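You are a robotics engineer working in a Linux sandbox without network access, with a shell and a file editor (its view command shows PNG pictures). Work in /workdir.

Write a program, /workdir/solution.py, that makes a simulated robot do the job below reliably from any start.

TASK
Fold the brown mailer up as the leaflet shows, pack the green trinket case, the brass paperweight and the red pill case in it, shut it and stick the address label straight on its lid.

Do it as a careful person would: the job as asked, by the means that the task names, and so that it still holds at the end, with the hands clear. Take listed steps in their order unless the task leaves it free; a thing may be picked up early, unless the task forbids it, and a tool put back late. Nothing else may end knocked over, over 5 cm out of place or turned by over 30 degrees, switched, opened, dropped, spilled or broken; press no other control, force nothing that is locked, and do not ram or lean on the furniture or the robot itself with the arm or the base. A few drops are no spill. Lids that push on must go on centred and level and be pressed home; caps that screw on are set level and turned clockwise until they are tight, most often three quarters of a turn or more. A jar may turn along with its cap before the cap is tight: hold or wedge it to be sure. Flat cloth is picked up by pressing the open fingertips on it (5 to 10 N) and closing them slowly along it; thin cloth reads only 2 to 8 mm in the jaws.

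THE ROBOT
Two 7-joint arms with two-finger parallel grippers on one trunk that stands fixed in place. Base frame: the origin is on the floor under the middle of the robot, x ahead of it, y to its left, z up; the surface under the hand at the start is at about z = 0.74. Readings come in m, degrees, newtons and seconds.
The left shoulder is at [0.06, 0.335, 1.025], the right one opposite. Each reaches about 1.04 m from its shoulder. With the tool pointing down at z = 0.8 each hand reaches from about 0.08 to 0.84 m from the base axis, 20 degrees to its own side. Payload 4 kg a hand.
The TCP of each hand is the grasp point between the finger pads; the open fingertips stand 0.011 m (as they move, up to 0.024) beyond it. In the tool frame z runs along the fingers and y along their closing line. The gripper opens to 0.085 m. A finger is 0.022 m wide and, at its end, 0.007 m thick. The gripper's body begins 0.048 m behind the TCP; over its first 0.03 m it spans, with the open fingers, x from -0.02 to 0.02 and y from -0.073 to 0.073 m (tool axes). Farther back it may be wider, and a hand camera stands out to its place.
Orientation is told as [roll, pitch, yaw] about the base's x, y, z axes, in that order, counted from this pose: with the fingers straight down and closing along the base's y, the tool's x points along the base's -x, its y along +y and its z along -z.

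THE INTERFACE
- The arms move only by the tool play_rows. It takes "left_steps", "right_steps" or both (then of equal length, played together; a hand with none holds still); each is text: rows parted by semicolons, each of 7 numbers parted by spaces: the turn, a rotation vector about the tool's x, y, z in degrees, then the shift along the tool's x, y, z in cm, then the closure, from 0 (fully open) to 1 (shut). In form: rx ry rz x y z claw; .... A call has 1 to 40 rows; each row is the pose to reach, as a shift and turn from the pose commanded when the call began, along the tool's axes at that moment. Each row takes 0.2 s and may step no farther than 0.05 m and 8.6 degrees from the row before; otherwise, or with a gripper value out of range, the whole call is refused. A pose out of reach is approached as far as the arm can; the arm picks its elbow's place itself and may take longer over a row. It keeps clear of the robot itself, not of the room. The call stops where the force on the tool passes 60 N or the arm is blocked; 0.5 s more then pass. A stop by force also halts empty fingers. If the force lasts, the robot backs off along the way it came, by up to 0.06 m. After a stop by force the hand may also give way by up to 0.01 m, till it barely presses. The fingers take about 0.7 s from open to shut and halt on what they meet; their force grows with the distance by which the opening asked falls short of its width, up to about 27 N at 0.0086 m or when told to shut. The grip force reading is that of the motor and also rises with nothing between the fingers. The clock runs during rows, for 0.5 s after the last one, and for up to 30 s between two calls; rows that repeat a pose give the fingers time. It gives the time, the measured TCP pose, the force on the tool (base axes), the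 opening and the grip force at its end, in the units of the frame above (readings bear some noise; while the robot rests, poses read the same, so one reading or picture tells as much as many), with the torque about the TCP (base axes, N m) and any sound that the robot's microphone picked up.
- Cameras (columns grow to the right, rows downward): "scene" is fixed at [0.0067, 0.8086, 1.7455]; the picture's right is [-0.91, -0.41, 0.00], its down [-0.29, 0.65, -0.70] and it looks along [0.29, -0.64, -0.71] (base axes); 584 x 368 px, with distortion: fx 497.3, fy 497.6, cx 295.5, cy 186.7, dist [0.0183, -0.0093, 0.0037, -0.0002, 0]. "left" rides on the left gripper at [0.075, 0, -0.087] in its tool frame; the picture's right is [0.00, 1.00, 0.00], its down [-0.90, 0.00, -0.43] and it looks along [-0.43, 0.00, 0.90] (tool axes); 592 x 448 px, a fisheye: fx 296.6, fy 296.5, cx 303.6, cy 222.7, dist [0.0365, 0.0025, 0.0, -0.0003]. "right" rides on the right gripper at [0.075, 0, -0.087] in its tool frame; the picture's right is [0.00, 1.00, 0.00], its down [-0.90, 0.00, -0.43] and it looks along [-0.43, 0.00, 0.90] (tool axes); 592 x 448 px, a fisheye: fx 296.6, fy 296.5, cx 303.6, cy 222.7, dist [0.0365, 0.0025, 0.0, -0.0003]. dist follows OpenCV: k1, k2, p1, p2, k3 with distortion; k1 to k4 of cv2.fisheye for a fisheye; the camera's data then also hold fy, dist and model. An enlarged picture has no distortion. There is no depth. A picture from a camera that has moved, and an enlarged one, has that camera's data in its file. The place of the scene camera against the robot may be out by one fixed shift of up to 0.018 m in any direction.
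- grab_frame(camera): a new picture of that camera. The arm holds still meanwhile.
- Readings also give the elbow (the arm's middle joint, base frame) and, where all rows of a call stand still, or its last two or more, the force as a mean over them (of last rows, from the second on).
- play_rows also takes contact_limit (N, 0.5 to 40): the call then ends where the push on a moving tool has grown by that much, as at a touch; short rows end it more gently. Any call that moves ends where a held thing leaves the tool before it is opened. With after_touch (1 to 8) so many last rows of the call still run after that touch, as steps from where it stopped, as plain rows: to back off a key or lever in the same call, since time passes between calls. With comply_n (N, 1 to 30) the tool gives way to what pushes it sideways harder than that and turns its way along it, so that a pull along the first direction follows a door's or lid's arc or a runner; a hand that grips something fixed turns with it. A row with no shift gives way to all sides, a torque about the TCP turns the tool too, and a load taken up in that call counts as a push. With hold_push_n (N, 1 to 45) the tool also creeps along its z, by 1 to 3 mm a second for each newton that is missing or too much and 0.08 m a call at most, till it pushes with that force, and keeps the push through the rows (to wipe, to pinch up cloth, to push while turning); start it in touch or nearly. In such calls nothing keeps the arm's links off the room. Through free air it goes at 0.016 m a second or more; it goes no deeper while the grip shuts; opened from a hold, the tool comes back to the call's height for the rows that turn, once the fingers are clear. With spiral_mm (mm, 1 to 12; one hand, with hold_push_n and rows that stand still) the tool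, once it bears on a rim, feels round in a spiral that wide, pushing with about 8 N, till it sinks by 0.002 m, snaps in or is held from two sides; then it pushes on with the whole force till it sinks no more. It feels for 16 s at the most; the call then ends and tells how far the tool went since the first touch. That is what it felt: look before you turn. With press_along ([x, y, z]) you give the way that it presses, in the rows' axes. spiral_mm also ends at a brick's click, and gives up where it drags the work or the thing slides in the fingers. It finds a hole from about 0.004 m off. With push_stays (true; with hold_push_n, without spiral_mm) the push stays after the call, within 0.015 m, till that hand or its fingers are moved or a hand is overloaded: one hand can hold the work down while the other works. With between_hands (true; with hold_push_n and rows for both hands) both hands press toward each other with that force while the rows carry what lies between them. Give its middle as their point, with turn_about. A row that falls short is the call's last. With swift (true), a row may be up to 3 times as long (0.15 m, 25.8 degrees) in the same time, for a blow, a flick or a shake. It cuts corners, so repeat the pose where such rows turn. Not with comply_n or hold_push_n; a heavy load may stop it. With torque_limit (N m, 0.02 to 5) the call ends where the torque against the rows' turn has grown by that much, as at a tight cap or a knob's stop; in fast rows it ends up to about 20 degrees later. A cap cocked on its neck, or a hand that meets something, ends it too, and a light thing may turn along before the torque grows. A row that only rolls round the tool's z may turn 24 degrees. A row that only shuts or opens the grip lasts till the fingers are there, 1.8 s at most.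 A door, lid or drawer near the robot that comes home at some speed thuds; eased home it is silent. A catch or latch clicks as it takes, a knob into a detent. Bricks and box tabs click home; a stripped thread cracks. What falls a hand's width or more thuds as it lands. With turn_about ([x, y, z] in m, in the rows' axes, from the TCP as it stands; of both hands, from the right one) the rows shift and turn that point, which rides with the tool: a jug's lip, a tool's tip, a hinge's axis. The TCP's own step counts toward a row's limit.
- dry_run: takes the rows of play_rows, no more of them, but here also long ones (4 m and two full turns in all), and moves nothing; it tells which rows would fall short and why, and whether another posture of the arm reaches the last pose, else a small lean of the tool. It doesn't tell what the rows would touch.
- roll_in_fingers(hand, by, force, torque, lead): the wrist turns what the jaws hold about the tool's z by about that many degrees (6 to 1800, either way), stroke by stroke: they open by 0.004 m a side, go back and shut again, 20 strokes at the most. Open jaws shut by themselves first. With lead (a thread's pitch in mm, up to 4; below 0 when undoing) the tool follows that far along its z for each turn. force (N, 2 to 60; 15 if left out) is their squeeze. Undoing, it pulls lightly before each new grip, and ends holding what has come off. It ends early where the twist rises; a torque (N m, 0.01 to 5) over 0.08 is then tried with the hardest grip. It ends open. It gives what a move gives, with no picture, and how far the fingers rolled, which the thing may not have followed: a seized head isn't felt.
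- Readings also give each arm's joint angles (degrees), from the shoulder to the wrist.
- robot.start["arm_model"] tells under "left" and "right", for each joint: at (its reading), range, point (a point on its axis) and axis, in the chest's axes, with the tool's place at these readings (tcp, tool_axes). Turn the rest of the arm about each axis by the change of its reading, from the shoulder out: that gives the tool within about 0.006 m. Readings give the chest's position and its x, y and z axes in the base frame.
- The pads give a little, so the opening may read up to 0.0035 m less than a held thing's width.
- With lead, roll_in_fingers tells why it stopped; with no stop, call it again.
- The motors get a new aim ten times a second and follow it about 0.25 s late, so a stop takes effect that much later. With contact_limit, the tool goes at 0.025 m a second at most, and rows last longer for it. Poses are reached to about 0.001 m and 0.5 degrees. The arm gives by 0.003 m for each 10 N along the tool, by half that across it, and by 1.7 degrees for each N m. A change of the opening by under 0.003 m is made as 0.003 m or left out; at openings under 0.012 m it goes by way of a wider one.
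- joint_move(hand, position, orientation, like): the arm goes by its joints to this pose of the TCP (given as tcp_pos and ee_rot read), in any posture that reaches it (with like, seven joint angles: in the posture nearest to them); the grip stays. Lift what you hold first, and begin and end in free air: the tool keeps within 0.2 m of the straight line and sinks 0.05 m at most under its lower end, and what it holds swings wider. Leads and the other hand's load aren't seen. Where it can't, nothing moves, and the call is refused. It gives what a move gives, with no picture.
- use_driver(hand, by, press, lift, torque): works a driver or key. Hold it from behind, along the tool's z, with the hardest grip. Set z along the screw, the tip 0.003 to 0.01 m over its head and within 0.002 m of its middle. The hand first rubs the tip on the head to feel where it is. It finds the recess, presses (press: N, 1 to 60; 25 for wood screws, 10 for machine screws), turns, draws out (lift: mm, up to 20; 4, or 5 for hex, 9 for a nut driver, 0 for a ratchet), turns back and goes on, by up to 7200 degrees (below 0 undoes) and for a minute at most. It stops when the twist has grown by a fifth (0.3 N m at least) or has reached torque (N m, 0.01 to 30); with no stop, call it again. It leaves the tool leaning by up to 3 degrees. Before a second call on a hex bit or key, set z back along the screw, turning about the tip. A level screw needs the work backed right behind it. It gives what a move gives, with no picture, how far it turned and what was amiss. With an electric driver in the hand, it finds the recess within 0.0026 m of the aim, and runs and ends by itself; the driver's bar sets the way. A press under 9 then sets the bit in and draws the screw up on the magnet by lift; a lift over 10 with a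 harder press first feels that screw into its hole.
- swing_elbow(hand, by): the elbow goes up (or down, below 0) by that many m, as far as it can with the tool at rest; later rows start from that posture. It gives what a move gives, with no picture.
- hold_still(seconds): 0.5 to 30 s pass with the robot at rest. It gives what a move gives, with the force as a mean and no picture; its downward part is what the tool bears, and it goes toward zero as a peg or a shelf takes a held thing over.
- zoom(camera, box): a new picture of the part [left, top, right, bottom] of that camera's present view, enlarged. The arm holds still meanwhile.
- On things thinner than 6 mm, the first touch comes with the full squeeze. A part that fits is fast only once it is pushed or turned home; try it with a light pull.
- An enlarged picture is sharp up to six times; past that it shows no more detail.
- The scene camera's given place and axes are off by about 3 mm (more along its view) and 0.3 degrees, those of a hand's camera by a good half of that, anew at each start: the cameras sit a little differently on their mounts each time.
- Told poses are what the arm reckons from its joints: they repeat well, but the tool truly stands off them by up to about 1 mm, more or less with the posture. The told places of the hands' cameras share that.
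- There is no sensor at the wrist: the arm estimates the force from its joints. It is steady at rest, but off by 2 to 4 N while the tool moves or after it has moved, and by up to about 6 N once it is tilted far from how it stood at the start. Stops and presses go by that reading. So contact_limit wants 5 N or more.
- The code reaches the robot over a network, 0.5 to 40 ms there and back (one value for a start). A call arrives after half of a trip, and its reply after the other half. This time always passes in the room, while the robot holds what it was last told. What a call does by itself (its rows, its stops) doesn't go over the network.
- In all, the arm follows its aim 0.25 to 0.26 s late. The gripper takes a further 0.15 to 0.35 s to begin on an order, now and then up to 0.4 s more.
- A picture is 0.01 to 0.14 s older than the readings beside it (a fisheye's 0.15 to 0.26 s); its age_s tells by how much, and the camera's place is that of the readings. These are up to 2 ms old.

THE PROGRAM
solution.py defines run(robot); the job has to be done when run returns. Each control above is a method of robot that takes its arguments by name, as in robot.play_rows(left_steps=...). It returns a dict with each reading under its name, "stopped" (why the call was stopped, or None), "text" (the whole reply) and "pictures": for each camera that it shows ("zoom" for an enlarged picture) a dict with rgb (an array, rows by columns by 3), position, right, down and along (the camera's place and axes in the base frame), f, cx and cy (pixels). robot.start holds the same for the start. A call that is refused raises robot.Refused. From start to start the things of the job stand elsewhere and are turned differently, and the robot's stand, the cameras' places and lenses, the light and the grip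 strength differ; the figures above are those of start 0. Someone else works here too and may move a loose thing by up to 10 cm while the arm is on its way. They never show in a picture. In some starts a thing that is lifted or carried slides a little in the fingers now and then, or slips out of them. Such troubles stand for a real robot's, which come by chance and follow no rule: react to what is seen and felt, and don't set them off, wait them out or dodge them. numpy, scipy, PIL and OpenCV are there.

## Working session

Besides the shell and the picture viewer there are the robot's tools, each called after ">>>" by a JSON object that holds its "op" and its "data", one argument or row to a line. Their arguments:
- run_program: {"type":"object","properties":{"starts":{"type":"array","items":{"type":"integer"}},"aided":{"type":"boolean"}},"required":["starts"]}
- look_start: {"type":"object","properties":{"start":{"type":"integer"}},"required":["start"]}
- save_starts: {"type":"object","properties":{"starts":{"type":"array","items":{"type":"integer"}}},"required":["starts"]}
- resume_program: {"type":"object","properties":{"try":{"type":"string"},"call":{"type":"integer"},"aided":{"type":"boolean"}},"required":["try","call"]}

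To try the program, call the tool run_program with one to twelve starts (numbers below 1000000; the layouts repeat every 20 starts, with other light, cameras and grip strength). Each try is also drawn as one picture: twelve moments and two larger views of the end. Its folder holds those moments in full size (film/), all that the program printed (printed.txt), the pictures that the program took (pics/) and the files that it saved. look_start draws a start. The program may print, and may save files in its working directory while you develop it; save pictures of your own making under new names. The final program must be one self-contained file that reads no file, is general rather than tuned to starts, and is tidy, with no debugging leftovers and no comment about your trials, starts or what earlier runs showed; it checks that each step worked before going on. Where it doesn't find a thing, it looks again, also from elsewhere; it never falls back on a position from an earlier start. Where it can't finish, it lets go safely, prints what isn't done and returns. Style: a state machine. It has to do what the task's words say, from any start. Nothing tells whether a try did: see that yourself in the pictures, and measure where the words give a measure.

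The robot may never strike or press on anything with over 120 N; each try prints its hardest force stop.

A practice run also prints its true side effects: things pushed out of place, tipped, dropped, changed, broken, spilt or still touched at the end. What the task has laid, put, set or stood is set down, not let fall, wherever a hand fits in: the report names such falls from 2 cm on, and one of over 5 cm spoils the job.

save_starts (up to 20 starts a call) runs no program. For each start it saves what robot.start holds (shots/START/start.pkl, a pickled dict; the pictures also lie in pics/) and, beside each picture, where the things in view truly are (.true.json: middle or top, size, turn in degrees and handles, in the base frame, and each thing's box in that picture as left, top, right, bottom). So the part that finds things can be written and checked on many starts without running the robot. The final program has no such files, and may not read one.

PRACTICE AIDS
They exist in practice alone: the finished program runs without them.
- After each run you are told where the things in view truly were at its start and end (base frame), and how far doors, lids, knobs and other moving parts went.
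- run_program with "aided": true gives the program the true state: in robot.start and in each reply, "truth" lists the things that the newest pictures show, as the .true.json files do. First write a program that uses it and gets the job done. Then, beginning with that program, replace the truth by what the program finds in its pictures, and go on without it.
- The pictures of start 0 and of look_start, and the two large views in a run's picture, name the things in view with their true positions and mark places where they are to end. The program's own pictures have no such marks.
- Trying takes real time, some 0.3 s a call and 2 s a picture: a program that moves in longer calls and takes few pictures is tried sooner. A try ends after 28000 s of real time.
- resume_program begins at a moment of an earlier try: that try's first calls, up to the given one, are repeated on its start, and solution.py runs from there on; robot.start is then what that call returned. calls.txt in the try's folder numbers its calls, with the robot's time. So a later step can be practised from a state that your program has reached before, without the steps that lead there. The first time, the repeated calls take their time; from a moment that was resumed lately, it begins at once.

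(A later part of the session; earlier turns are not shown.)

>>> {"op": "run_program", "data": {
  "starts": [0,3,6,8,11,14],
  "aided": true
}}

```text
start 0: the program ran to its end; ended at 719 s after 430 calls; force stops 0; side effects: none; picture: runs/033_start0/film.png
truly, at the start (base frame, m): brown mailer middle [0.448, -0.01, 0.741], turned -55.0 degrees; green trinket case middle [0.625, -0.235, 0.748], turned 74.0 degrees; brown mailer inside top [0.452, -0.008, 0.743], turned -55.0 degrees; brass paperweight middle [0.458, -0.35, 0.748], turned -109.0 degrees; red pill case middle [0.338, -0.247, 0.749], turned 55.0 degrees; address label middle [0.493, 0.333, 0.815], turned -107.0 degrees; brown mailer right front ear middle [0.451, -0.161, 0.741], turned to -0.0 degrees (shut 90.0, open 0.0); brown mailer right inner wall middle [0.561, -0.171, 0.741], turned to 0.0 degrees (shut 90.0, open 0.0); brown mailer right wall top middle [0.543, -0.145, 0.741], turned to 0.0 degrees (shut 90.0, open 0.0); brown mailer right outer wall middle [0.524, -0.119, 0.741], turned to -0.0 degrees (shut 90.0, open 0.0); brown mailer left back ear middle [0.446, 0.141, 0.741], turned to 0.0 degrees (shut 90.0, open 0.0); brown mailer left outer wall middle [0.372, 0.099, 0.741], turned to -0.0 degrees (shut 90.0, open 0.0); brown mailer left wall top middle [0.354, 0.125, 0.741], turned to 0.0 degrees (shut 90.0, open 0.0); brown mailer left lid wing middle [0.523, 0.18, 0.741], turned to 0.0 degrees (shut 90.0, open 0.0); brown mailer left inner wall middle [0.336, 0.151, 0.741], turned to 0.0 degrees (shut 90.0, open 0.0); brown mailer right back ear middle [0.589, -0.064, 0.741], turned to 0.0 degrees (shut 90.0, open 0.0)
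truly, at the end (base frame, m): brown mailer middle [0.513, -0.083, 0.741], turned -85.0 degrees; address label middle [0.517, -0.102, 0.799], turned -82.0 degrees; brown mailer right wall top middle [0.521, -0.183, 0.8], turned to 90.4 degrees (shut 90.0, open 0.0); brown mailer lid middle [0.514, -0.083, 0.797], turned to 91.5 degrees (shut 90.0, open 0.0); brown mailer left wall top middle [0.504, 0.017, 0.8], turned to 88.5 degrees (shut 90.0, open 0.0); brown mailer right lid wing middle [0.521, -0.171, 0.776], turned to 100.5 degrees (shut 90.0, open 0.0); brown mailer right inner wall middle [0.521, -0.179, 0.771], turned to 88.9 degrees (shut 90.0, open 0.0); brown mailer right outer wall middle [0.522, -0.186, 0.771], turned to 89.5 degrees (shut 90.0, open 0.0); brown mailer left outer wall middle [0.504, 0.02, 0.771], turned to 89.5 degrees (shut 90.0, open 0.0); brown mailer left inner wall middle [0.505, 0.013, 0.771], turned to 90.8 degrees (shut 90.0, open 0.0); brown mailer back wall middle [0.569, -0.078, 0.771], turned to 90.9 degrees (shut 90.0, open 0.0); brown mailer tuck flap middle [0.459, -0.087, 0.769], turned to 88.0 degrees (shut 90.0, open 0.0); brown mailer front wall middle [0.456, -0.088, 0.77], turned to 89.4 degrees (shut 90.0, open 0.0); label dispenser middle [0.565, 0.311, 0.782], turned -107.0 degrees; mailer leaflet middle [0.844, -0.035, 0.873], turned -81.0 degrees
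truly, parts that move: brown mailer right front ear turns from 90 (shut) to 0 (open) degrees: -0 at the start, -70.3 to 149.1 on the way, 89.5 at the end; brown mailer right inner wall turns from 90 (shut) to 0 (open) degrees: 0 at the start, 0 to 128.2 on the way, 88.9 at the end; brown mailer right wall top turns from 90 (shut) to 0 (open) degrees: 0 at the start, 0 to 94 on the way, 90.4 at the end; brown mailer right outer wall turns from 90 (shut) to 0 (open) degrees: -0 at the start, -0 to 90.5 on the way, 89.5 at the end; brown mailer left back ear turns from 90 (shut) to 0 (open) degrees: 0 at the start, -43 to 149.5 on the way, 89.5 at the end; brown mailer left outer wall turns from 90 (shut) to 0 (open) degrees: -0 at the start, -0.1 to 90.5 on the way, 89.5 at the end; brown mailer left wall top turns from 90 (shut) to 0 (open) degrees: 0 at the start, -0.1 to 92.5 on the way, 88.5 at the end; brown mailer left lid wing turns from 90 (shut) to 0 (open) degrees: 0 at the start, 0 to 172 on the way, 101.1 at the end

start 3: the program ran to its end; ended at 801 s after 482 calls; force stops 0; side effects: none; picture: runs/033_start3/film.png
truly, at the start (base frame, m): brown mailer middle [0.332, 0.047, 0.741], turned -92.0 degrees; green trinket case middle [0.315, -0.329, 0.748], turned -136.0 degrees; brown mailer inside top [0.336, 0.047, 0.743], turned -92.0 degrees; brass paperweight middle [0.491, -0.197, 0.748], turned -27.0 degrees; red pill case middle [0.426, -0.308, 0.749], turned 145.0 degrees; address label middle [0.465, 0.299, 0.815], turned -53.0 degrees; brown mailer lid middle [0.502, 0.04, 0.741], turned to -0.0 degrees (shut 90.0, open 0.0); brown mailer tuck flap middle [0.582, 0.036, 0.741], turned to -0.0 degrees (shut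 90.0, open 0.0); brown mailer left lid wing middle [0.507, 0.153, 0.741], turned to 0.0 degrees (shut 90.0, open 0.0); brown mailer back wall middle [0.418, 0.043, 0.741], turned to -0.0 degrees (shut 90.0, open 0.0); brown mailer left back ear middle [0.422, 0.168, 0.741], turned to 0.0 degrees (shut 90.0, open 0.0); brown mailer right lid wing middle [0.498, -0.073, 0.741], turned to 0.0 degrees (shut 90.0, open 0.0); mailer leaflet middle [0.811, 0.137, 0.873], turned -97.0 degrees; brown mailer right back ear middle [0.411, -0.081, 0.741], turned to 0.0 degrees (shut 90.0, open 0.0); brown mailer left outer wall middle [0.338, 0.18, 0.741], turned to -0.0 degrees (shut 90.0, open 0.0); label dispenser middle [0.524, 0.344, 0.782], turned -53.0 degrees
truly, at the end (base frame, m): address label middle [0.526, -0.09, 0.799], turned -85.0 degrees; brown mailer lid middle [0.523, -0.071, 0.797], turned to 91.5 degrees (shut 90.0, open 0.0); brown mailer left wall top middle [0.515, 0.029, 0.8], turned to 88.4 degrees (shut 90.0, open 0.0); brown mailer right wall top middle [0.531, -0.171, 0.8], turned to 90.4 degrees (shut 90.0, open 0.0); brown mailer left lid wing middle [0.516, 0.017, 0.776], turned to 100.7 degrees (shut 90.0, open 0.0); brown mailer left inner wall middle [0.515, 0.025, 0.771], turned to 90.9 degrees (shut 90.0, open 0.0); brown mailer back wall middle [0.579, -0.066, 0.771], turned to 90.9 degrees (shut 90.0, open 0.0); brown mailer left outer wall middle [0.515, 0.033, 0.771], turned to 89.5 degrees (shut 90.0, open 0.0); brown mailer front wall middle [0.466, -0.075, 0.77], turned to 89.5 degrees (shut 90.0, open 0.0); brown mailer tuck flap middle [0.469, -0.075, 0.769], turned to 88.0 degrees (shut 90.0, open 0.0); brown mailer right outer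 wall middle [0.531, -0.174, 0.771], turned to 89.5 degrees (shut 90.0, open 0.0); brown mailer right lid wing middle [0.53, -0.158, 0.776], turned to 100.3 degrees (shut 90.0, open 0.0); brown mailer right inner wall middle [0.53, -0.167, 0.771], turned to 88.9 degrees (shut 90.0, open 0.0); mailer leaflet middle [0.811, 0.137, 0.873], turned -97.0 degrees; label dispenser middle [0.524, 0.344, 0.782], turned -53.0 degrees
truly, parts that move: brown mailer lid turns from 90 (shut) to 0 (open) degrees: -0 at the start, -16.8 to 91.5 on the way, 91.5 at the end; brown mailer tuck flap turns from 90 (shut) to 0 (open) degrees: -0 at the start, -0 to 116.2 on the way, 88 at the end; brown mailer left lid wing turns from 90 (shut) to 0 (open) degrees: 0 at the start, 0 to 172 on the way, 100.7 at the end; brown mailer back wall turns from 90 (shut) to 0 (open) degrees: -0 at the start, -0 to 152.3 on the way, 90.9 at the end; brown mailer left back ear turns from 90 (shut) to 0 (open) degrees: 0 at the start, -43.9 to 150.5 on the way, 89.5 at the end; brown mailer right lid wing turns from 90 (shut) to 0 (open) degrees: 0 at the start, -26.6 to 172 on the way, 100.3 at the end; brown mailer right back ear turns from 90 (shut) to 0 (open) degrees: 0 at the start, -43.9 to 147.2 on the way, 89.5 at the end; brown mailer left outer wall turns from 90 (shut) to 0 (open) degrees: -0 at the start, -0.1 to 90.6 on the way, 89.5 at the end

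start 6: the program ran to its end; ended at 765 s after 492 calls; force stops 1, the hardest at 60 N; side effects: none; picture: runs/033_start6/film.png
truly, at the start (base frame, m): brown mailer middle [0.388, 0.025, 0.741], turned -86.0 degrees; green trinket case middle [0.677, -0.188, 0.748], turned -4.0 degrees; brown mailer inside top [0.392, 0.025, 0.743], turned -86.0 degrees; brass paperweight middle [0.372, -0.3, 0.748], turned 105.0 degrees; red pill case middle [0.564, -0.233, 0.749], turned -105.0 degrees; address label middle [0.563, 0.235, 0.815], turned -112.0 degrees; label dispenser middle [0.632, 0.208, 0.782], turned -112.0 degrees; brown mailer left lid wing middle [0.55, 0.15, 0.741], turned to 0.0 degrees (shut 90.0, open 0.0); brown mailer left back ear middle [0.463, 0.156, 0.741], turned to 0.0 degrees (shut 90.0, open 0.0); brown mailer lid middle [0.557, 0.037, 0.741], turned to -0.0 degrees (shut 90.0, open 0.0); brown mailer back wall middle [0.473, 0.031, 0.741], turned to -0.0 degrees (shut 90.0, open 0.0); brown mailer left outer wall middle [0.378, 0.157, 0.741], turned to -0.0 degrees (shut 90.0, open 0.0); brown mailer left wall top middle [0.376, 0.189, 0.741], turned to 0.0 degrees (shut 90.0, open 0.0); brown mailer tuck flap middle [0.637, 0.043, 0.741], turned to -0.0 degrees (shut 90.0, open 0.0); brown mailer left inner wall middle [0.374, 0.221, 0.741], turned to 0.0 degrees (shut 90.0, open 0.0); brown mailer left front ear middle [0.295, 0.143, 0.741], turned to -0.0 degrees (shut 90.0, open 0.0)
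truly, at the end (base frame, m): brown mailer middle [0.452, -0.059, 0.741], turned -87.0 degrees; green trinket case middle [0.455, -0.006, 0.751], turned 93.0 degrees; brown mailer inside top [0.456, -0.059, 0.743], turned -87.0 degrees; brass paperweight middle [0.485, -0.113, 0.751], turned 131.0 degrees; red pill case middle [0.44, -0.072, 0.752], turned -85.0 degrees; address label middle [0.563, 0.235, 0.815], turned -112.0 degrees; brown mailer left lid wing middle [0.461, 0.037, 0.842], turned to 81.2 degrees (shut 90.0, open 0.0); brown mailer right lid wing middle [0.471, -0.147, 0.842], turned to 99.3 degrees (shut 90.0, open 0.0); brown mailer left wall top middle [0.446, 0.041, 0.8], turned to 87.4 degrees (shut 90.0, open 0.0); brown mailer right wall top middle [0.458, -0.159, 0.8], turned to 89.7 degrees (shut 90.0, open 0.0); brown mailer tuck flap middle [0.437, -0.06, 0.9], turned to 64.8 degrees (shut 90.0, open 0.0); brown mailer left outer wall middle [0.446, 0.044, 0.771], turned to 89.5 degrees (shut 90.0, open 0.0); brown mailer right outer wall middle [0.458, -0.162, 0.771], turned to 89.5 degrees (shut 90.0, open 0.0); brown mailer left inner wall middle [0.446, 0.037, 0.771], turned to 91.9 degrees (shut 90.0, open 0.0); brown mailer right inner wall middle [0.458, -0.155, 0.771], turned to 89.6 degrees (shut 90.0, open 0.0); brown mailer lid middle [0.486, -0.057, 0.85], turned to 24.2 degrees (shut 90.0, open 0.0)
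truly, parts that move: brown mailer left lid wing turns from 90 (shut) to 0 (open) degrees: 0 at the start, 0 to 172 on the way, 81.2 at the end; brown mailer left back ear turns from 90 (shut) to 0 (open) degrees: 0 at the start, -45.2 to 150.7 on the way, 89.5 at the end; brown mailer lid turns from 90 (shut) to 0 (open) degrees: -0 at the start, -14.9 to 57.7 on the way, 24.2 at the end; brown mailer back wall turns from 90 (shut) to 0 (open) degrees: -0 at the start, -0 to 152.5 on the way, 86.2 at the end; brown mailer left outer wall turns from 90 (shut) to 0 (open) degrees: -0 at the start, -0.1 to 90.5 on the way, 89.5 at the end; brown mailer left wall top turns from 90 (shut) to 0 (open) degrees: 0 at the start, 0 to 91.4 on the way, 87.4 at the end; brown mailer tuck flap turns from 90 (shut) to 0 (open) degrees: -0 at the start, -0 to 111.9 on the way, 64.8 at the end; brown mailer left inner wall turns from 90 (shut) to 0 (open) degrees: 0 at the start, 0 to 126.7 on the way, 91.9 at the end

start 8: the program ran to its end; ended at 743 s after 447 calls; force stops 0; side effects: none; picture: runs/033_start8/film.png
truly, at the start (base frame, m): brown mailer middle [0.413, 0.182, 0.741], turned -90.0 degrees; green trinket case middle [0.634, -0.057, 0.748], turned 89.0 degrees; brown mailer inside top [0.417, 0.182, 0.743], turned -90.0 degrees; brass paperweight middle [0.473, -0.144, 0.748], turned -174.0 degrees; red pill case middle [0.368, -0.26, 0.749], turned -77.0 degrees; address label middle [0.483, 0.411, 0.815], turned -97.0 degrees; brown mailer right inner wall middle [0.415, -0.015, 0.741], turned to 0.0 degrees (shut 90.0, open 0.0); brown mailer right back ear middle [0.499, 0.057, 0.741], turned to 0.0 degrees (shut 90.0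, open 0.0); brown mailer right wall top middle [0.415, 0.017, 0.741], turned to 0.0 degrees (shut 90.0, open 0.0); brown mailer right lid wing middle [0.585, 0.07, 0.741], turned to 0.0 degrees (shut 90.0, open 0.0); brown mailer right outer wall middle [0.414, 0.049, 0.741], turned to -0.0 degrees (shut 90.0, open 0.0); label dispenser middle [0.557, 0.401, 0.782], turned -97.0 degrees; brown mailer left outer wall middle [0.412, 0.314, 0.741], turned to -0.0 degrees (shut 90.0, open 0.0); brown mailer left wall top middle [0.412, 0.347, 0.741], turned to 0.0 degrees (shut 90.0, open 0.0); brown mailer left inner wall middle [0.412, 0.378, 0.741], turned to 0.0 degrees (shut 90.0, open 0.0); brown mailer left back ear middle [0.497, 0.307, 0.741], turned to 0.0 degrees (shut 90.0, open 0.0)
truly, at the end (base frame, m): brown mailer middle [0.516, -0.087, 0.741], turned -85.0 degrees; address label middle [0.523, -0.104, 0.799], turned -84.0 degrees; brown mailer right wall top middle [0.524, -0.186, 0.8], turned to 89.6 degrees (shut 90.0, open 0.0); brown mailer lid middle [0.516, -0.087, 0.797], turned to 91.5 degrees (shut 90.0, open 0.0); brown mailer left wall top middle [0.508, 0.013, 0.8], turned to 89.8 degrees (shut 90.0, open 0.0); brown mailer right lid wing middle [0.523, -0.174, 0.776], turned to 100.6 degrees (shut 90.0, open 0.0); brown mailer right inner wall middle [0.523, -0.183, 0.771], turned to 89.7 degrees (shut 90.0, open 0.0); brown mailer right outer wall middle [0.524, -0.19, 0.771], turned to 89.5 degrees (shut 90.0, open 0.0); brown mailer left outer wall middle [0.508, 0.017, 0.771], turned to 89.5 degrees (shut 90.0, open 0.0); brown mailer left inner wall middle [0.508, 0.01, 0.771], turned to 89.5 degrees (shut 90.0, open 0.0); brown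 mailer back wall middle [0.572, -0.082, 0.771], turned to 90.9 degrees (shut 90.0, open 0.0); brown mailer tuck flap middle [0.462, -0.091, 0.769], turned to 88.0 degrees (shut 90.0, open 0.0); brown mailer front wall middle [0.459, -0.091, 0.77], turned to 89.4 degrees (shut 90.0, open 0.0); label dispenser middle [0.557, 0.401, 0.782], turned -97.0 degrees
truly, parts that move: brown mailer right inner wall turns from 90 (shut) to 0 (open) degrees: 0 at the start, 0 to 127.5 on the way, 89.7 at the end; brown mailer right back ear turns from 90 (shut) to 0 (open) degrees: 0 at the start, -42.5 to 149.2 on the way, 89.6 at the end; brown mailer right wall top turns from 90 (shut) to 0 (open) degrees: 0 at the start, 0 to 93.1 on the way, 89.6 at the end; brown mailer right lid wing turns from 90 (shut) to 0 (open) degrees: 0 at the start, -26.3 to 172 on the way, 100.6 at the end; brown mailer right outer wall turns from 90 (shut) to 0 (open) degrees: -0 at the start, -0 to 90.5 on the way, 89.5 at the end; brown mailer left outer wall turns from 90 (shut) to 0 (open) degrees: -0 at the start, -0.1 to 90.5 on the way, 89.5 at the end; brown mailer left wall top turns from 90 (shut) to 0 (open) degrees: 0 at the start, 0 to 93.6 on the way, 89.8 at the end; brown mailer left inner wall turns from 90 (shut) to 0 (open) degrees: 0 at the start, 0 to 126.4 on the way, 89.5 at the end

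start 11: the program ran to its end; ended at 675 s after 416 calls; force stops 0; side effects: none; picture: runs/033_start11/film.png
truly, at the start (base frame, m): brown mailer middle [0.536, -0.157, 0.741], turned -85.0 degrees; green trinket case middle [0.54, -0.479, 0.748], turned -130.0 degrees; brown mailer inside top [0.54, -0.157, 0.743], turned -85.0 degrees; brass paperweight middle [0.651, -0.48, 0.748], turned -11.0 degrees; red pill case middle [0.409, -0.388, 0.749], turned -131.0 degrees; address label middle [0.652, 0.113, 0.815], turned -88.0 degrees; brown mailer left outer wall middle [0.526, -0.025, 0.741], turned to -0.0 degrees (shut 90.0, open 0.0); brown mailer left wall top middle [0.523, 0.007, 0.741], turned to 0.0 degrees (shut 90.0, open 0.0); brown mailer left back ear middle [0.61, -0.026, 0.741], turned to 0.0 degrees (shut 90.0, open 0.0); brown mailer left inner wall middle [0.52, 0.039, 0.741], turned to 0.0 degrees (shut 90.0, open 0.0); brown mailer left front ear middle [0.442, -0.039, 0.741], turned to -0.0 degrees (shut 90.0, open 0.0); brown mailer back wall middle [0.622, -0.15, 0.741], turned to -0.0 degrees (shut 90.0, open 0.0); brown mailer right inner wall middle [0.552, -0.353, 0.741], turned to 0.0 degrees (shut 90.0, open 0.0); brown mailer left lid wing middle [0.697, -0.03, 0.741], turned to 0.0 degrees (shut 90.0, open 0.0); brown mailer front wall middle [0.451, -0.164, 0.741], turned to 0.0 degrees (shut 90.0, open 0.0); brown mailer right front ear middle [0.462, -0.288, 0.741], turned to -0.0 degrees (shut 90.0, open 0.0)
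truly, at the end (base frame, m): brown mailer middle [0.396, 0.023, 0.741], turned -143.0 degrees; green trinket case middle [0.445, 0.048, 0.751], turned -143.0 degrees; brown mailer inside top [0.398, 0.02, 0.743], turned -143.0 degrees; brass paperweight middle [0.371, -0.037, 0.751], turned -18.0 degrees; red pill case middle [0.379, 0.022, 0.752], turned -148.0 degrees; address label middle [0.652, 0.113, 0.815], turned -88.0 degrees; brown mailer left lid wing middle [0.503, 0.068, 0.848], turned to 15.0 degrees (shut 90.0, open 0.0); brown mailer right lid wing middle [0.333, -0.041, 0.842], turned to 100.2 degrees (shut 90.0, open 0.0); brown mailer right wall top middle [0.316, -0.037, 0.8], turned to 90.2 degrees (shut 90.0, open 0.0); brown mailer tuck flap middle [0.387, 0.035, 0.899], turned to 66.5 degrees (shut 90.0, open 0.0); brown mailer left wall top middle [0.476, 0.083, 0.8], turned to 87.7 degrees (shut 90.0, open 0.0); brown mailer right outer wall middle [0.313, -0.039, 0.771], turned to 89.5 degrees (shut 90.0, open 0.0); brown mailer left outer wall middle [0.479, 0.085, 0.771], turned to 89.5 degrees (shut 90.0, open 0.0); brown mailer right inner wall middle [0.319, -0.035, 0.771], turned to 89.1 degrees (shut 90.0, open 0.0); brown mailer left inner wall middle [0.473, 0.081, 0.771], turned to 91.5 degrees (shut 90.0, open 0.0); brown mailer lid middle [0.416, -0.004, 0.85], turned to 23.2 degrees (shut 90.0, open 0.0)
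truly, parts that move: brown mailer left outer wall turns from 90 (shut) to 0 (open) degrees: -0 at the start, -0.1 to 90.5 on the way, 89.5 at the end; brown mailer left wall top turns from 90 (shut) to 0 (open) degrees: 0 at the start, 0 to 90.7 on the way, 87.7 at the end; brown mailer left back ear turns from 90 (shut) to 0 (open) degrees: 0 at the start, -41.7 to 149 on the way, 89.5 at the end; brown mailer left inner wall turns from 90 (shut) to 0 (open) degrees: 0 at the start, 0 to 126.7 on the way, 91.5 at the end; brown mailer left front ear turns from 90 (shut) to 0 (open) degrees: -0 at the start, -70.9 to 152.1 on the way, 89.5 at the end; brown mailer back wall turns from 90 (shut) to 0 (open) degrees: -0 at the start, -0 to 151.6 on the way, 90.9 at the end; brown mailer right inner wall turns from 90 (shut) to 0 (open) degrees: 0 at the start, 0 to 125.1 on the way, 89.1 at the end; brown mailer left lid wing turns from 90 (shut) to 0 (open) degrees: 0 at the start, -10.7 to 172 on the way, 15 at the end

start 14: the program ran to its end; ended at 768 s after 488 calls; force stops 0; side effects: none; picture: runs/033_start14/film.png
truly, at the start (base frame, m): brown mailer middle [0.45, 0.023, 0.741], turned -109.0 degrees; green trinket case middle [0.466, -0.235, 0.748], turned -173.0 degrees; brown mailer inside top [0.453, 0.022, 0.743], turned -109.0 degrees; brass paperweight middle [0.539, -0.324, 0.748], turned 31.0 degrees; red pill case middle [0.718, -0.199, 0.749], turned 92.0 degrees; address label middle [0.635, 0.259, 0.815], turned -77.0 degrees; brown mailer left front ear middle [0.41, 0.169, 0.741], turned to -0.0 degrees (shut 90.0, open 0.0); brown mailer left outer wall middle [0.492, 0.149, 0.741], turned to -0.0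 degrees (shut 90.0, open 0.0); brown mailer left wall top middle [0.502, 0.18, 0.741], turned to 0.0 degrees (shut 90.0, open 0.0); brown mailer left inner wall middle [0.512, 0.21, 0.741], turned to 0.0 degrees (shut 90.0, open 0.0); brown mailer front wall middle [0.369, 0.051, 0.741], turned to 0.0 degrees (shut 90.0, open 0.0); brown mailer right inner wall middle [0.387, -0.163, 0.741], turned to 0.0 degrees (shut 90.0, open 0.0); brown mailer left back ear middle [0.569, 0.115, 0.741], turned to 0.0 degrees (shut 90.0, open 0.0); brown mailer right back ear middle [0.489, -0.122, 0.741], turned to 0.0 degrees (shut 90.0, open 0.0); brown mailer right wall top middle [0.397, -0.133, 0.741], turned to 0.0 degrees (shut 90.0, open 0.0); brown mailer right lid wing middle [0.575, -0.139, 0.741], turned to 0.0 degrees (shut 90.0, open 0.0)
truly, at the end (base frame, m): brown mailer middle [0.514, -0.082, 0.741], turned -84.0 degrees; address label middle [0.521, -0.099, 0.799], turned -82.0 degrees; brown mailer right wall top middle [0.524, -0.182, 0.799], turned to 91.6 degrees (shut 90.0, open 0.0); brown mailer left wall top middle [0.503, 0.018, 0.8], turned to 86.7 degrees (shut 90.0, open 0.0); brown mailer right lid wing middle [0.524, -0.17, 0.776], turned to 99.4 degrees (shut 90.0, open 0.0); brown mailer lid middle [0.514, -0.082, 0.797], turned to 91.5 degrees (shut 90.0, open 0.0); brown mailer right inner wall middle [0.524, -0.178, 0.771], turned to 87.7 degrees (shut 90.0, open 0.0); brown mailer right outer wall middle [0.525, -0.185, 0.771], turned to 89.5 degrees (shut 90.0, open 0.0); brown mailer left outer wall middle [0.503, 0.021, 0.771], turned to 89.5 degrees (shut 90.0, open 0.0); brown mailer left inner wall middle [0.503, 0.014, 0.771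], turned to 92.6 degrees (shut 90.0, open 0.0); brown mailer back wall middle [0.569, -0.076, 0.771], turned to 90.9 degrees (shut 90.0, open 0.0); brown mailer tuck flap middle [0.46, -0.088, 0.769], turned to 88.1 degrees (shut 90.0, open 0.0); brown mailer front wall middle [0.457, -0.088, 0.77], turned to 89.5 degrees (shut 90.0, open 0.0); label dispenser middle [0.707, 0.276, 0.782], turned -77.0 degrees; mailer leaflet middle [0.911, -0.045, 0.873], turned -79.0 degrees
truly, parts that move: brown mailer left front ear turns from 90 (shut) to 0 (open) degrees: -0 at the start, -68.5 to 153.3 on the way, 89.5 at the end; brown mailer left outer wall turns from 90 (shut) to 0 (open) degrees: -0 at the start, -0.1 to 90.5 on the way, 89.5 at the end; brown mailer left wall top turns from 90 (shut) to 0 (open) degrees: 0 at the start, -0.1 to 90.8 on the way, 86.7 at the end; brown mailer left inner wall turns from 90 (shut) to 0 (open) degrees: 0 at the start, -0.1 to 129.4 on the way, 92.6 at the end; brown mailer front wall turns from 90 (shut) to 0 (open) degrees: 0 at the start, 0 to 157.9 on the way, 89.5 at the end; brown mailer right inner wall turns from 90 (shut) to 0 (open) degrees: 0 at the start, 0 to 128.9 on the way, 87.7 at the end; brown mailer left back ear turns from 90 (shut) to 0 (open) degrees: 0 at the start, -42.4 to 148.7 on the way, 89.5 at the end; brown mailer right back ear turns from 90 (shut) to 0 (open) degrees: 0 at the start, -42.4 to 147.6 on the way, 89.5 at the end
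```

```bash
cd /workdir; cat dev/L; W=420 dev/L 033
```

```text
#!/bin/bash
# L run [regex of steps]
for f in /workdir/runs/$1*/log.txt; do echo "== $(basename $(dirname $f))"; grep -E "${2:-.}" $f | cut -c1-${W:-420}; done
== 033_start0
0survey #0 t0: lens [ 0.7  1.1 -3.4  0.1  0.1  0.1 -0.6  2.   0.   0.1 -0.1 -0.1] edge 280.5 leaf 720.0 items 3
1make_r #12 t12: w43.3 pick bra e-1,-0 w43.3 w47.2 pick red e0,-2 w47.2 w40.0 pick gre e-1,-2 w40.0 7 e-1,0,-0 8 e-1,0,-0 goal(450,-60,-87) 9 e-1,0,0
2front_ #66 t103: 10 e-3,1,1 11 e-1,0,0 12 e-2,1,0 fw=-0/6 mv4 TROUBLE the front wall stands at 6 degrees
2front_ #86 t122: 13 e-1,-1,0 RECOVERED 14 e-2,1,0 15 e-2,0,0 16 e-1,1,-0 fw=13/14 17 e-1,-1,0 fw=?/92 rfe=-38/-37 lfe=-38/-38 mv6
3lift_w #124 t201: 18 e0,-2,0 19 e0,-1,0 20 e0,-1,0 rw=26/27
4back_w #141 t224: 21 e0,-1,0 22 e1,-1,0 23 e-1,0,0 bw=?/89 LID=?/0 rbe=?/-20 rw=1/-1 lbe=-19/0 mv8
5make_r #164 t271: 24 e-1,0,0 goal(510,-90,-87) 25 e-1,0,-0
6ears #174 t294: 26 e-1,-2,-0 27 e-1,-2,-0 28 e-1,-1,-0 rfe=86/87 rbe=85/87
7ears #195 t331: 29 e-1,-1,-0 30 e0,-1,-0 31 e-1,-1,-0 lfe=87/86 lbe=?/87
8side_w #217 t370: 32 e-1,-1,-0 33 e0,-1,-0 liw=29/34 {#235 heard: click, click} 34 e0,-2,0 low=?/96
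9make_r #239 t405:
10side_w #239 t405: 35 e-1,-1,0 36 e-1,-1,0 lfe=90/78 37 e-1,-2,0 38 e-1,-2,0 riw=26/32 {#264 lostr5} {#266 lostr4} {#269 heard: click, click} 39 e-2,-2,0 row=?/98
11pack #273 t453: w40.0 pick gre e-0,-3 41 e-2,-2,0 rbe=90/80 w40.0 w40.0 42 e-1,-2,0 in:g(-54,8,11)
12pack #294 t484: w42.8 pick bra e0,0 44 e-1,-2,0 w42.8 w42.8 45 e-1,-2,0 in:g(-53,8,11) b(56,29,11)
13pack #314 t513: w48.0 pick red e-0,-1 47 e-1,-2,0 w48.0 w48.0 48 e-1,-2,0 in:g(-54,8,11) b(56,29,11) r(11,-11,12)
14wing #333 t538: 49 e-1,-2,0 50 e-2,-1,0 51 e-1,-1,-0 rw=101/105
15wing #350 t564: 52 e0,-1,0 53 e-1,-1,-0 54 e-2,-1,-1 lw=101/107
16shut_l #367 t594: 55 e-2,-1,-0 56 e-2,-1,-0 {#388 lostl2} {#390 lostl1}
17press_ #395 t646: 57 e-1,-1,-1 LID=83/82 TF=96/91 mv9 58 e-1,-1,-1 LID=91/87 TF=88/89
18take_l #405 t663:
19stick_ #414 t684: 61 e-1,-1,-0 62 e0,-1,-0 lfe=90/80
== 033_start11
0survey #0 t0: lens [ 0.7 -1.2 -0.5 -0.2 -0.1 -0.1  1.  -0.2 -0.2 -0.2  0.2  0.1] edge 331.5 leaf 864.0 items 3
1make_r #13 t28: w40.0 pick gre e-1,-2 w40.0 w41.9 pick bra e-0,0 w41.9 w47.7 pick red e-1,-1 w47.7 7 e-1,-1,0 8 e-1,-1,0 goal(480,-110,-87) 9 e0,0,-0 mv4
2front_ #67 t97: 10 e0,-1,-0 11 e-1,-1,-0 12 e-1,0,0 fw=13/13 mv5 13 e-1,0,-1 fw=?/92 rfe=-39/-39 lfe=-39/-39
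3lift_w #93 t139: 14 e-1,0,-1 15 e0,0,-0 16 e0,0,-1 rw=27/26
4back_w #110 t161: 17 e-2,0,-0 18 e-3,0,-1 19 e-1,-1,0 bw=?/89 LID=?/0 rbe=?/-19 rw=-0/-2 lbe=-18/-17 mv6
5make_r #133 t209: 20 e0,-1,0 goal(480,-180,-80) 21 e0,0,-0
6ears #143 t233: 22 e-1,0,-0 23 e-1,0,-0 24 e-1,-1,-0 rfe=86/87 rbe=85/86
7ears #164 t268: 25 e0,0,0 26 e0,0,-0 27 e0,0,-0 lfe=87/86 lbe=86/88
8side_w #186 t307: 28 e0,-1,0 29 e0,0,0 liw=30/34 {#201 lostl11} {#205 heard: click, click} 30 e0,0,0 low=90/96
9make_r #209 t344: 31 e1,-2,0 goal(520,-110,-87) 32 e1,-1,0
10side_w #220 t362: 33 e-1,0,-0 lfe=90/79 34 e-1,0,0 35 e0,1,-0 36 e0,0,-0 riw=26/32 {#245 lostr3} {#248 heard: click, click} 37 e-2,0,0 row=?/98
11pack #252 t406: w40.0 pick gre e-1,-1 39 e-1,0,0 rbe=90/80 w40.0 w40.0 40 e0,0,0 in:g(-54,7,11)
12pack #273 t440: w42.2 pick bra e-0,0 42 e0,0,0 w42.2 w42.2 43 e-1,0,0 in:g(-54,7,11) b(52,28,11)
13pack #293 t468: w47.7 pick red e-1,-2 45 e0,0,0 rbe=90/80 w47.7 w47.7 46 e0,0,0 in:g(-54,7,11) b(53,28,11) r(11,-12,12)
14wing #312 t492: 47 e-1,-1,0 48 e-1,-1,0 lfe=90/80 49 e-1,-1,0 rw=100/103
15wing #329 t519: 50 e0,-1,0 51 e1,-1,0 rfe=90/80 52 e-1,-1,0 lw=101/103
16shut_l #346 t549: 53 e-1,0,0 54 e-1,0,0 rbe=90/79 {#371 lostl4}
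17press_ #373 t596: 55LOST e-147,-117,-57 GUIDED LID=24/80 TF=66/97 lbe=90/80 lw=-11/100 TROUBLE the lid stands at 24 degrees
17press_ #380 t601: 56 e0,-1,0 lw=15/-11 RECOVERED 57 e0,-1,0 TROUBLE the lid stands at 23 degrees
17press_ #395 t637: 58 e0,-1,0 RECOVERED 59 e0,-3,1 TROUBLE the lid stands at 23 degrees
== 033_start14
0survey #0 t0: lens [ 1.9 -1.2  4.5 -0.2  0.3  0.1  1.1  0.3 -4.1 -0.   0.4  0.3] edge 328.5 leaf 784.0 items 3
1make_r #12 t12: w43.2 pick bra e-2,2 w43.2 w40.0 pick gre e-1,-2 w40.0 w47.5 pick red e-2,0 w47.5 7 e-1,1,-0 8 e0,1,-0 goal(480,-60,-87) 9 e-1,1,0 mv5
2front_ #66 t87: 10 e-1,0,0 11 e-2,0,-0 12 e-2,0,-1 fw=11/9 mv5 TROUBLE the front wall stands at 9 degrees
2front_ #86 t105: 13 e-1,1,-0 RECOVERED 14 e-1,0,-0 15 e-2,0,-1 16 e-3,1,0 fw=11/11 mv8 17 e-1,0,0 fw=?/92 rfe=-37/-37 lfe=-37/-37 mv5
3lift_w #124 t181: 18 e0,0,-0 19 e-1,1,-0 20 e0,1,-0 rw=6/5 TROUBLE the right wing stands at 5 degrees
3lift_w #144 t204: 21 e-1,1,0 RECOVERED 22 e0,1,-0 23 e-1,1,-0 24 e0,0,-0 rw=25/24
4back_w #169 t234: 25 e-3,0,-0 26 e-3,1,-0 27 e-1,1,1 bw=?/89 LID=?/0 rbe=?/-20 rw=0/0 lbe=-18/0 mv7
5make_r #192 t282: 28 e0,1,1 goal(510,-90,-87) 29 e-1,1,0
6ears #202 t303: 30 e-1,1,0 31 e-2,1,0 32 e-1,0,0 rfe=86/80 rbe=84/87
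7ears #223 t338: 33 e-1,1,0 34 e0,1,0 35 e-1,1,0 lfe=89/90 lbe=?/88
8side_w #245 t378: 36 e0,1,0 37 e0,1,0 liw=29/33 {#263 heard: click, click} 38 e-1,1,0 low=?/92
9make_r #267 t412:
10side_w #267 t412: 39 e-1,1,0 40 e-1,0,0 41 e-1,0,0 42 e-1,0,0 riw=25/31 {#295 heard: click, click} 43 e-3,0,0 row=?/68 riw=87/65 TROUBLE the right outer wall stands at 68 degrees
10side_w #302 t458: 44 e-1,0,0 rwt=93/64 RECOVERED 45 e-2,1,-0 46 e-3,0,0 row=90/99 47 e-2,0,-0 row=90/98
11pack #333 t510: w40.0 pick gre e-2,0 49 e-2,0,-0 rbe=90/80 w40.0 w40.0 50 e-1,0,-0 in:g(-55,11,11)
12pack #354 t541: w43.5 pick bra e-0,2 52 e-2,0,-0 w40.0 w40.0 53 e-1,0,-0 in:g(-55,11,11) b(53,32,11)
13pack #374 t569: w47.5 pick red e-2,-1 55 e-2,0,-0 rbe=90/80 w47.5 w47.5 56 e-1,1,-0 in:g(-55,12,11) b(54,32,11) r(9,-9,12)
14wing #393 t592: 57 e-2,1,-0 58 e-3,1,0 59 e-2,1,-1 rw=100/108
15wing #410 t620: 60 e-1,1,-1 61 e0,1,-0 rfe=90/80 62 e-1,0,-0 lw=101/103
16shut_l #427 t650: 63 e-2,1,-0 64 e-2,1,-0
17press_ #453 t696: 65 e-1,0,-0 LID=83/82 TF=96/91 mv4 66 e-1,0,-0 LID=91/86 TF=88/89
18take_l #463 t712:
19stick_ #472 t731: 69 e-1,-1,-0 70 e-1,0,-0
== 033_start3
0survey #0 t0: lens [ 2.1  0.3  1.   0.1 -0.  -0.1  1.5  0.7 -0.8 -0.   0.3  0.1] edge 229.5 leaf 696.0 items 3
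1make_r #12 t13: w40.2 pick gre e-3,-2 w40.2 w48.0 pick red e-2,1 w48.0 w30.8 TROUBLE the brass paperweight is not in the fingers
1make_r #48 t74: 7 e0,0,1 RECOVERED w41.0 pick bra e-0,2 w41.0 10 e0,0,1 11 e0,1,1 goal(450,-210,-94) 12 e0,0,0
2front_ #86 t131: 13 e0,0,0 14 e-2,1,0 15 e-1,2,0 fw=9/10 mv5 TROUBLE the front wall stands at 10 degrees
2front_ #106 t150: 16 e-1,1,1 w48.0 pick red e-0,1 w48.0 RECOVERED 18 e-1,1,1 19 e-2,1,0 20 e-2,3,-1 fw=10/12 mv7 21 e-1,1,0 fw=?/107 rfe=-30/-33 lfe=-30/-37 mv12
3lift_w #155 t252: 22 e0,0,0 23 e0,0,0 24 e0,-1,0 rw=26/25
4back_w #172 t274: 25 e-2,0,1 fw=90/102 26 e-1,0,0 27 e0,0,0 bw=?/89 LID=?/0 rbe=?/-19 rw=0/-1 lbe=-19/0 mv6
5make_r #195 t321: w48.0 pick red e-1,-0 w48.0 29 e0,1,0 goal(510,-120,-87) 30 e-1,2,1
6ears #218 t364: 31 e-1,1,0 32 e-1,1,0 33 e0,-1,0 rfe=86/81 rbe=84/83
7ears #239 t399: 34 e-1,0,0 35 e-1,0,0 36 e-1,0,0 lfe=86/87 lbe=87/89
8side_w #261 t438: 37 e0,1,0 38 e0,1,0 liw=30/33 {#277 lostl3} {#280 heard: click, click} 39 e0,0,0 low=90/90
9make_r #284 t475: 40 e-1,1,0 goal(520,-70,-87) 41 e-1,1,0
10side_w #295 t493: 42 e-1,1,-0 lfe=90/79 43 e0,0,0 44 e0,0,0 45 e-1,0,-0 riw=28/33 {#320 lostr3} {#323 heard: click, click} 46 e-1,0,0 row=?/90
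11pack #327 t536: w40.2 pick gre e-1,-0 48 e-2,1,0 rfe=90/79 rbe=90/80 w40.2 w40.2 49 e-1,1,1 in:g(-55,10,11)
12pack #348 t570: w41.0 pick bra e-1,2 51 e-1,1,0 rbe=90/80 w41.0 w41.0 52 e-1,0,1 in:g(-55,10,11) b(52,31,11)
13pack #368 t597: w48.0 pick red e0,-0 54 e-1,1,0 w48.0 w48.0 55 e-1,0,1 in:g(-54,10,11) b(52,31,11) r(9,-12,12)
14wing #387 t621: 56 e-1,0,1 57 e-1,0,1 58 e-1,0,1 rw=100/103
15wing #404 t648: 59 e-1,0,0 60 e0,1,0 61 e0,0,1 lw=101/103
16shut_l #421 t678: 62 e0,0,1 63 e-1,0,1
17press_ #447 t727: 64 e-1,0,-0 LID=?/83 TF=?/95 65 e-1,1,-0 LID=?/87 TF=?/88
18take_l #457 t743:
19stick_ #466 t764: 68 e1,1,-0 69 e3,1,-0
== 033_start6
0survey #0 t0: lens [ 0.6  0.7  5.8  0.   0.   0.1 -2.2 -1.   1.3  0.  -0.   0.1] edge 280.5 leaf 744.0 items 3
1make_r #12 t12: w42.0 pick bra e-1,2 w42.0 w48.0 pick red e-1,-0 w48.0 w40.0 pick gre e-0,-2 w40.0 7 e0,0,-0 8 e0,1,-0 goal(470,-60,-94) 9 e0,1,0 mv11 10 e0,1,0 11 e0,1,0 goal(470,-60,-94) 12 e-1,1,0
2front_ #81 t105: 13 e-1,0,0 14 e-1,1,0 15 e-2,1,-0 fw=12/12 mv4 {#99 stopped in row 18 (left hand): the force on the tool passed its limit at 60 N (the readings are from after the stop); the commande} TROUBLE a move ended early (stopped in row 18 (left hand): the force on the to
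2front_ #102 t129: 16 e-1,0,0 fw=?/17 rfe=0/-0 lfe=0/-1 mv10 RECOVERED 17 e-1,0,-0 18 e-2,0,-0 19 e-1,1,-0 fw=?/92 rfe=-37/-36 lfe=-37/-36
3lift_w #131 t193: 20 e0,0,-0 21 e1,0,-0 22 e1,0,-0 rw=0/0 TROUBLE the right wing stands at 0 degrees
3lift_w #151 t214: 23 e0,1,-0 24 e0,1,-0 goal(470,-60,-94) 25 e-1,1,0 RECOVERED 26 e1,0,0 27 e0,1,0 28 e0,-1,0 rw=26/26
4back_w #186 t260: 29 e-2,-1,0 30 e-2,0,0 31 e-1,0,-0 bw=?/89 LID=?/0 rbe=?/-20 rw=-1/0 lbe=-20/-19 mv4
5make_r #209 t308: 32 e-1,1,-0 goal(500,-160,-87) 33 e-1,1,0
6ears #219 t331: 34 e0,0,0 35 e0,1,0 36 e0,0,-0 rfe=85/86 rbe=?/87
7ears #240 t365: 37 e-1,1,-0 38 e-1,1,-0 39 e-1,0,-0 lfe=87/85 lbe=87/85
8side_w #262 t404: 40 e0,0,-0 41 e0,0,-0 liw=29/33 {#277 lostl11} {#281 heard: click, click} 42 e0,0,0 low=90/87
9make_r #285 t442: 43 e0,1,-0 goal(520,-70,-87) 44 e0,1,0
10side_w #296 t461: 45 e-1,1,0 lfe=90/80 lbe=90/80 46 e-1,0,0 47 e1,0,0 48 e0,0,0 riw=26/31 {#321 lostr3} {#324 heard: click, click} 49 e-1,1,1 row=?/96
11pack #328 t507: w40.0 pick gre e0,-1 51 e0,1,0 w40.0 w40.0 52 e0,1,1 in:g(-53,7,11)
12pack #349 t538: w42.0 pick bra e-1,1 54 e0,1,0 rbe=90/79 w42.0 w42.0 55 e-1,0,1 in:g(-53,7,11) b(53,28,11)
13pack #369 t566: w48.0 pick red e1,-1 57 e0,0,1 rfe=90/80 w48.0 w48.0 58 e0,0,1 in:g(-53,7,11) b(53,28,11) r(11,-11,12)
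14wing #388 t589: 59 e-1,1,1 60 e-1,1,-0 61 e-2,1,-0 rw=100/104
15wing #405 t616: 62 e-1,1,-0 63 e-1,0,0 64 e-1,1,-0 lw=101/107
16shut_l #422 t645: 65 e-1,1,0 66 e-1,1,0 rbe=90/80 {#447 lostl4}
17press_ #449 t693: 67 e-1,0,0 LID=?/23 TF=?/98 lw=81/102 mv75 TROUBLE the lid stands at 23 degrees
17press_ #456 t698: 68 e-1,1,-0 TF=65/99 RECOVERED 69 e-1,0,-0 TROUBLE the lid stands at 24 degrees
17press_ #473 t740: 70 e-1,1,-0 RECOVERED 71 e-1,0,-0 TROUBLE the lid stands at 24 degrees
== 033_start8
0survey #0 t0: lens [-1.4  1.2 -0.6  0.2 -0.1  0.1  1.2  2.3 -1.3  0.  -0.   0.1] edge 280.5 leaf 744.0 items 3
1make_r #13 t22: w47.6 pick red e2,-1 w47.6 w43.5 pick bra e-0,1 w43.5 w40.1 pick gre e0,-0 w40.1 7 e-1,0,-0 8 e0,0,-0 goal(470,-60,-87) 9 e0,0,0
2front_ #67 t101: 10 e-1,0,0 11 e-1,0,0 12 e-2,0,-0 fw=11/9 mv4 TROUBLE the front wall stands at 9 degrees
2front_ #87 t120: 13 e-1,0,-0 RECOVERED 14 e0,0,-0 15 e-1,0,-0 16 e-1,1,-0 fw=12/11 mv8 17 e0,0,0 fw=?/92 rfe=-39/-39 lfe=-39/-38
3lift_w #125 t198: 18 e1,0,0 19 e0,0,0 20 e0,0,0 rw=27/27
4back_w #142 t220: 21 e-1,1,0 22 e0,0,0 23 e-1,0,0 bw=?/89 LID=?/0 rbe=?/-19 rw=2/1 lbe=-18/-16 mv10
5make_r #165 t267: 24 e0,0,0 goal(510,-90,-87) 25 e-1,1,0
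6ears #175 t290: 26 e-1,-1,-0 27 e-1,-1,0 28 e0,0,-0 rfe=86/81 rbe=86/86
7ears #196 t326: 29 e-1,1,-0 30 e0,1,-0 31 e0,0,-0 lfe=87/85 lbe=86/86
8side_w #218 t367: 32 e0,0,-0 33 e1,0,-0 liw=30/35 {#236 heard: click, click} 34 e-1,0,0 low=90/88
9make_r #240 t403:
10side_w #240 t403: 35 e-1,0,0 lfe=90/79 36 e-1,0,0 37 e1,0,0 38 e1,0,0 riw=28/33 {#266 lostr4} {#269 heard: click, click} 39 e-2,-1,-0 row=?/91
11pack #273 t450: w40.1 pick gre e-0,0 41 e0,0,0 rfe=90/79 w40.1 w40.1 42 e-1,0,-0 in:g(-54,9,11)
12pack #294 t483: w42.2 pick bra e-0,2 {#302 lostr2} TROUBLE a move ended early (stopped in row 2 (right hand): the held thing left
12pack #305 t495: 44 e-1,-1,-0 RECOVERED w41.1 pick bra e-0,2 46 e-1,0,0 rbe=90/80 w41.1 w41.1 47 e-1,0,-0 in:g(-55,9,11) b(53,31,11)
13pack #333 t536: w47.3 pick red e0,1 49 e-1,0,0 w47.3 w47.3 50 e-1,0,-0 in:g(-55,9,11) b(53,32,11) r(9,-9,12)
14wing #352 t560: 51 e0,0,0 52 e-1,0,-0 lfe=90/80 53 e-1,1,0 rw=101/105
15wing #369 t590: 54 e-1,1,0 55 e-1,0,1 56 e-1,0,0 lw=101/103
16shut_l #386 t621: 57 e-1,0,0 58 e-1,0,0
17press_ #412 t670: 59 e-1,0,0 LID=83/82 TF=96/97 60 e-1,0,0 LID=91/86 TF=88/88
18take_l #422 t687:
19stick_ #431 t706: 63 e-1,-1,1 64 e-1,0,0
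```

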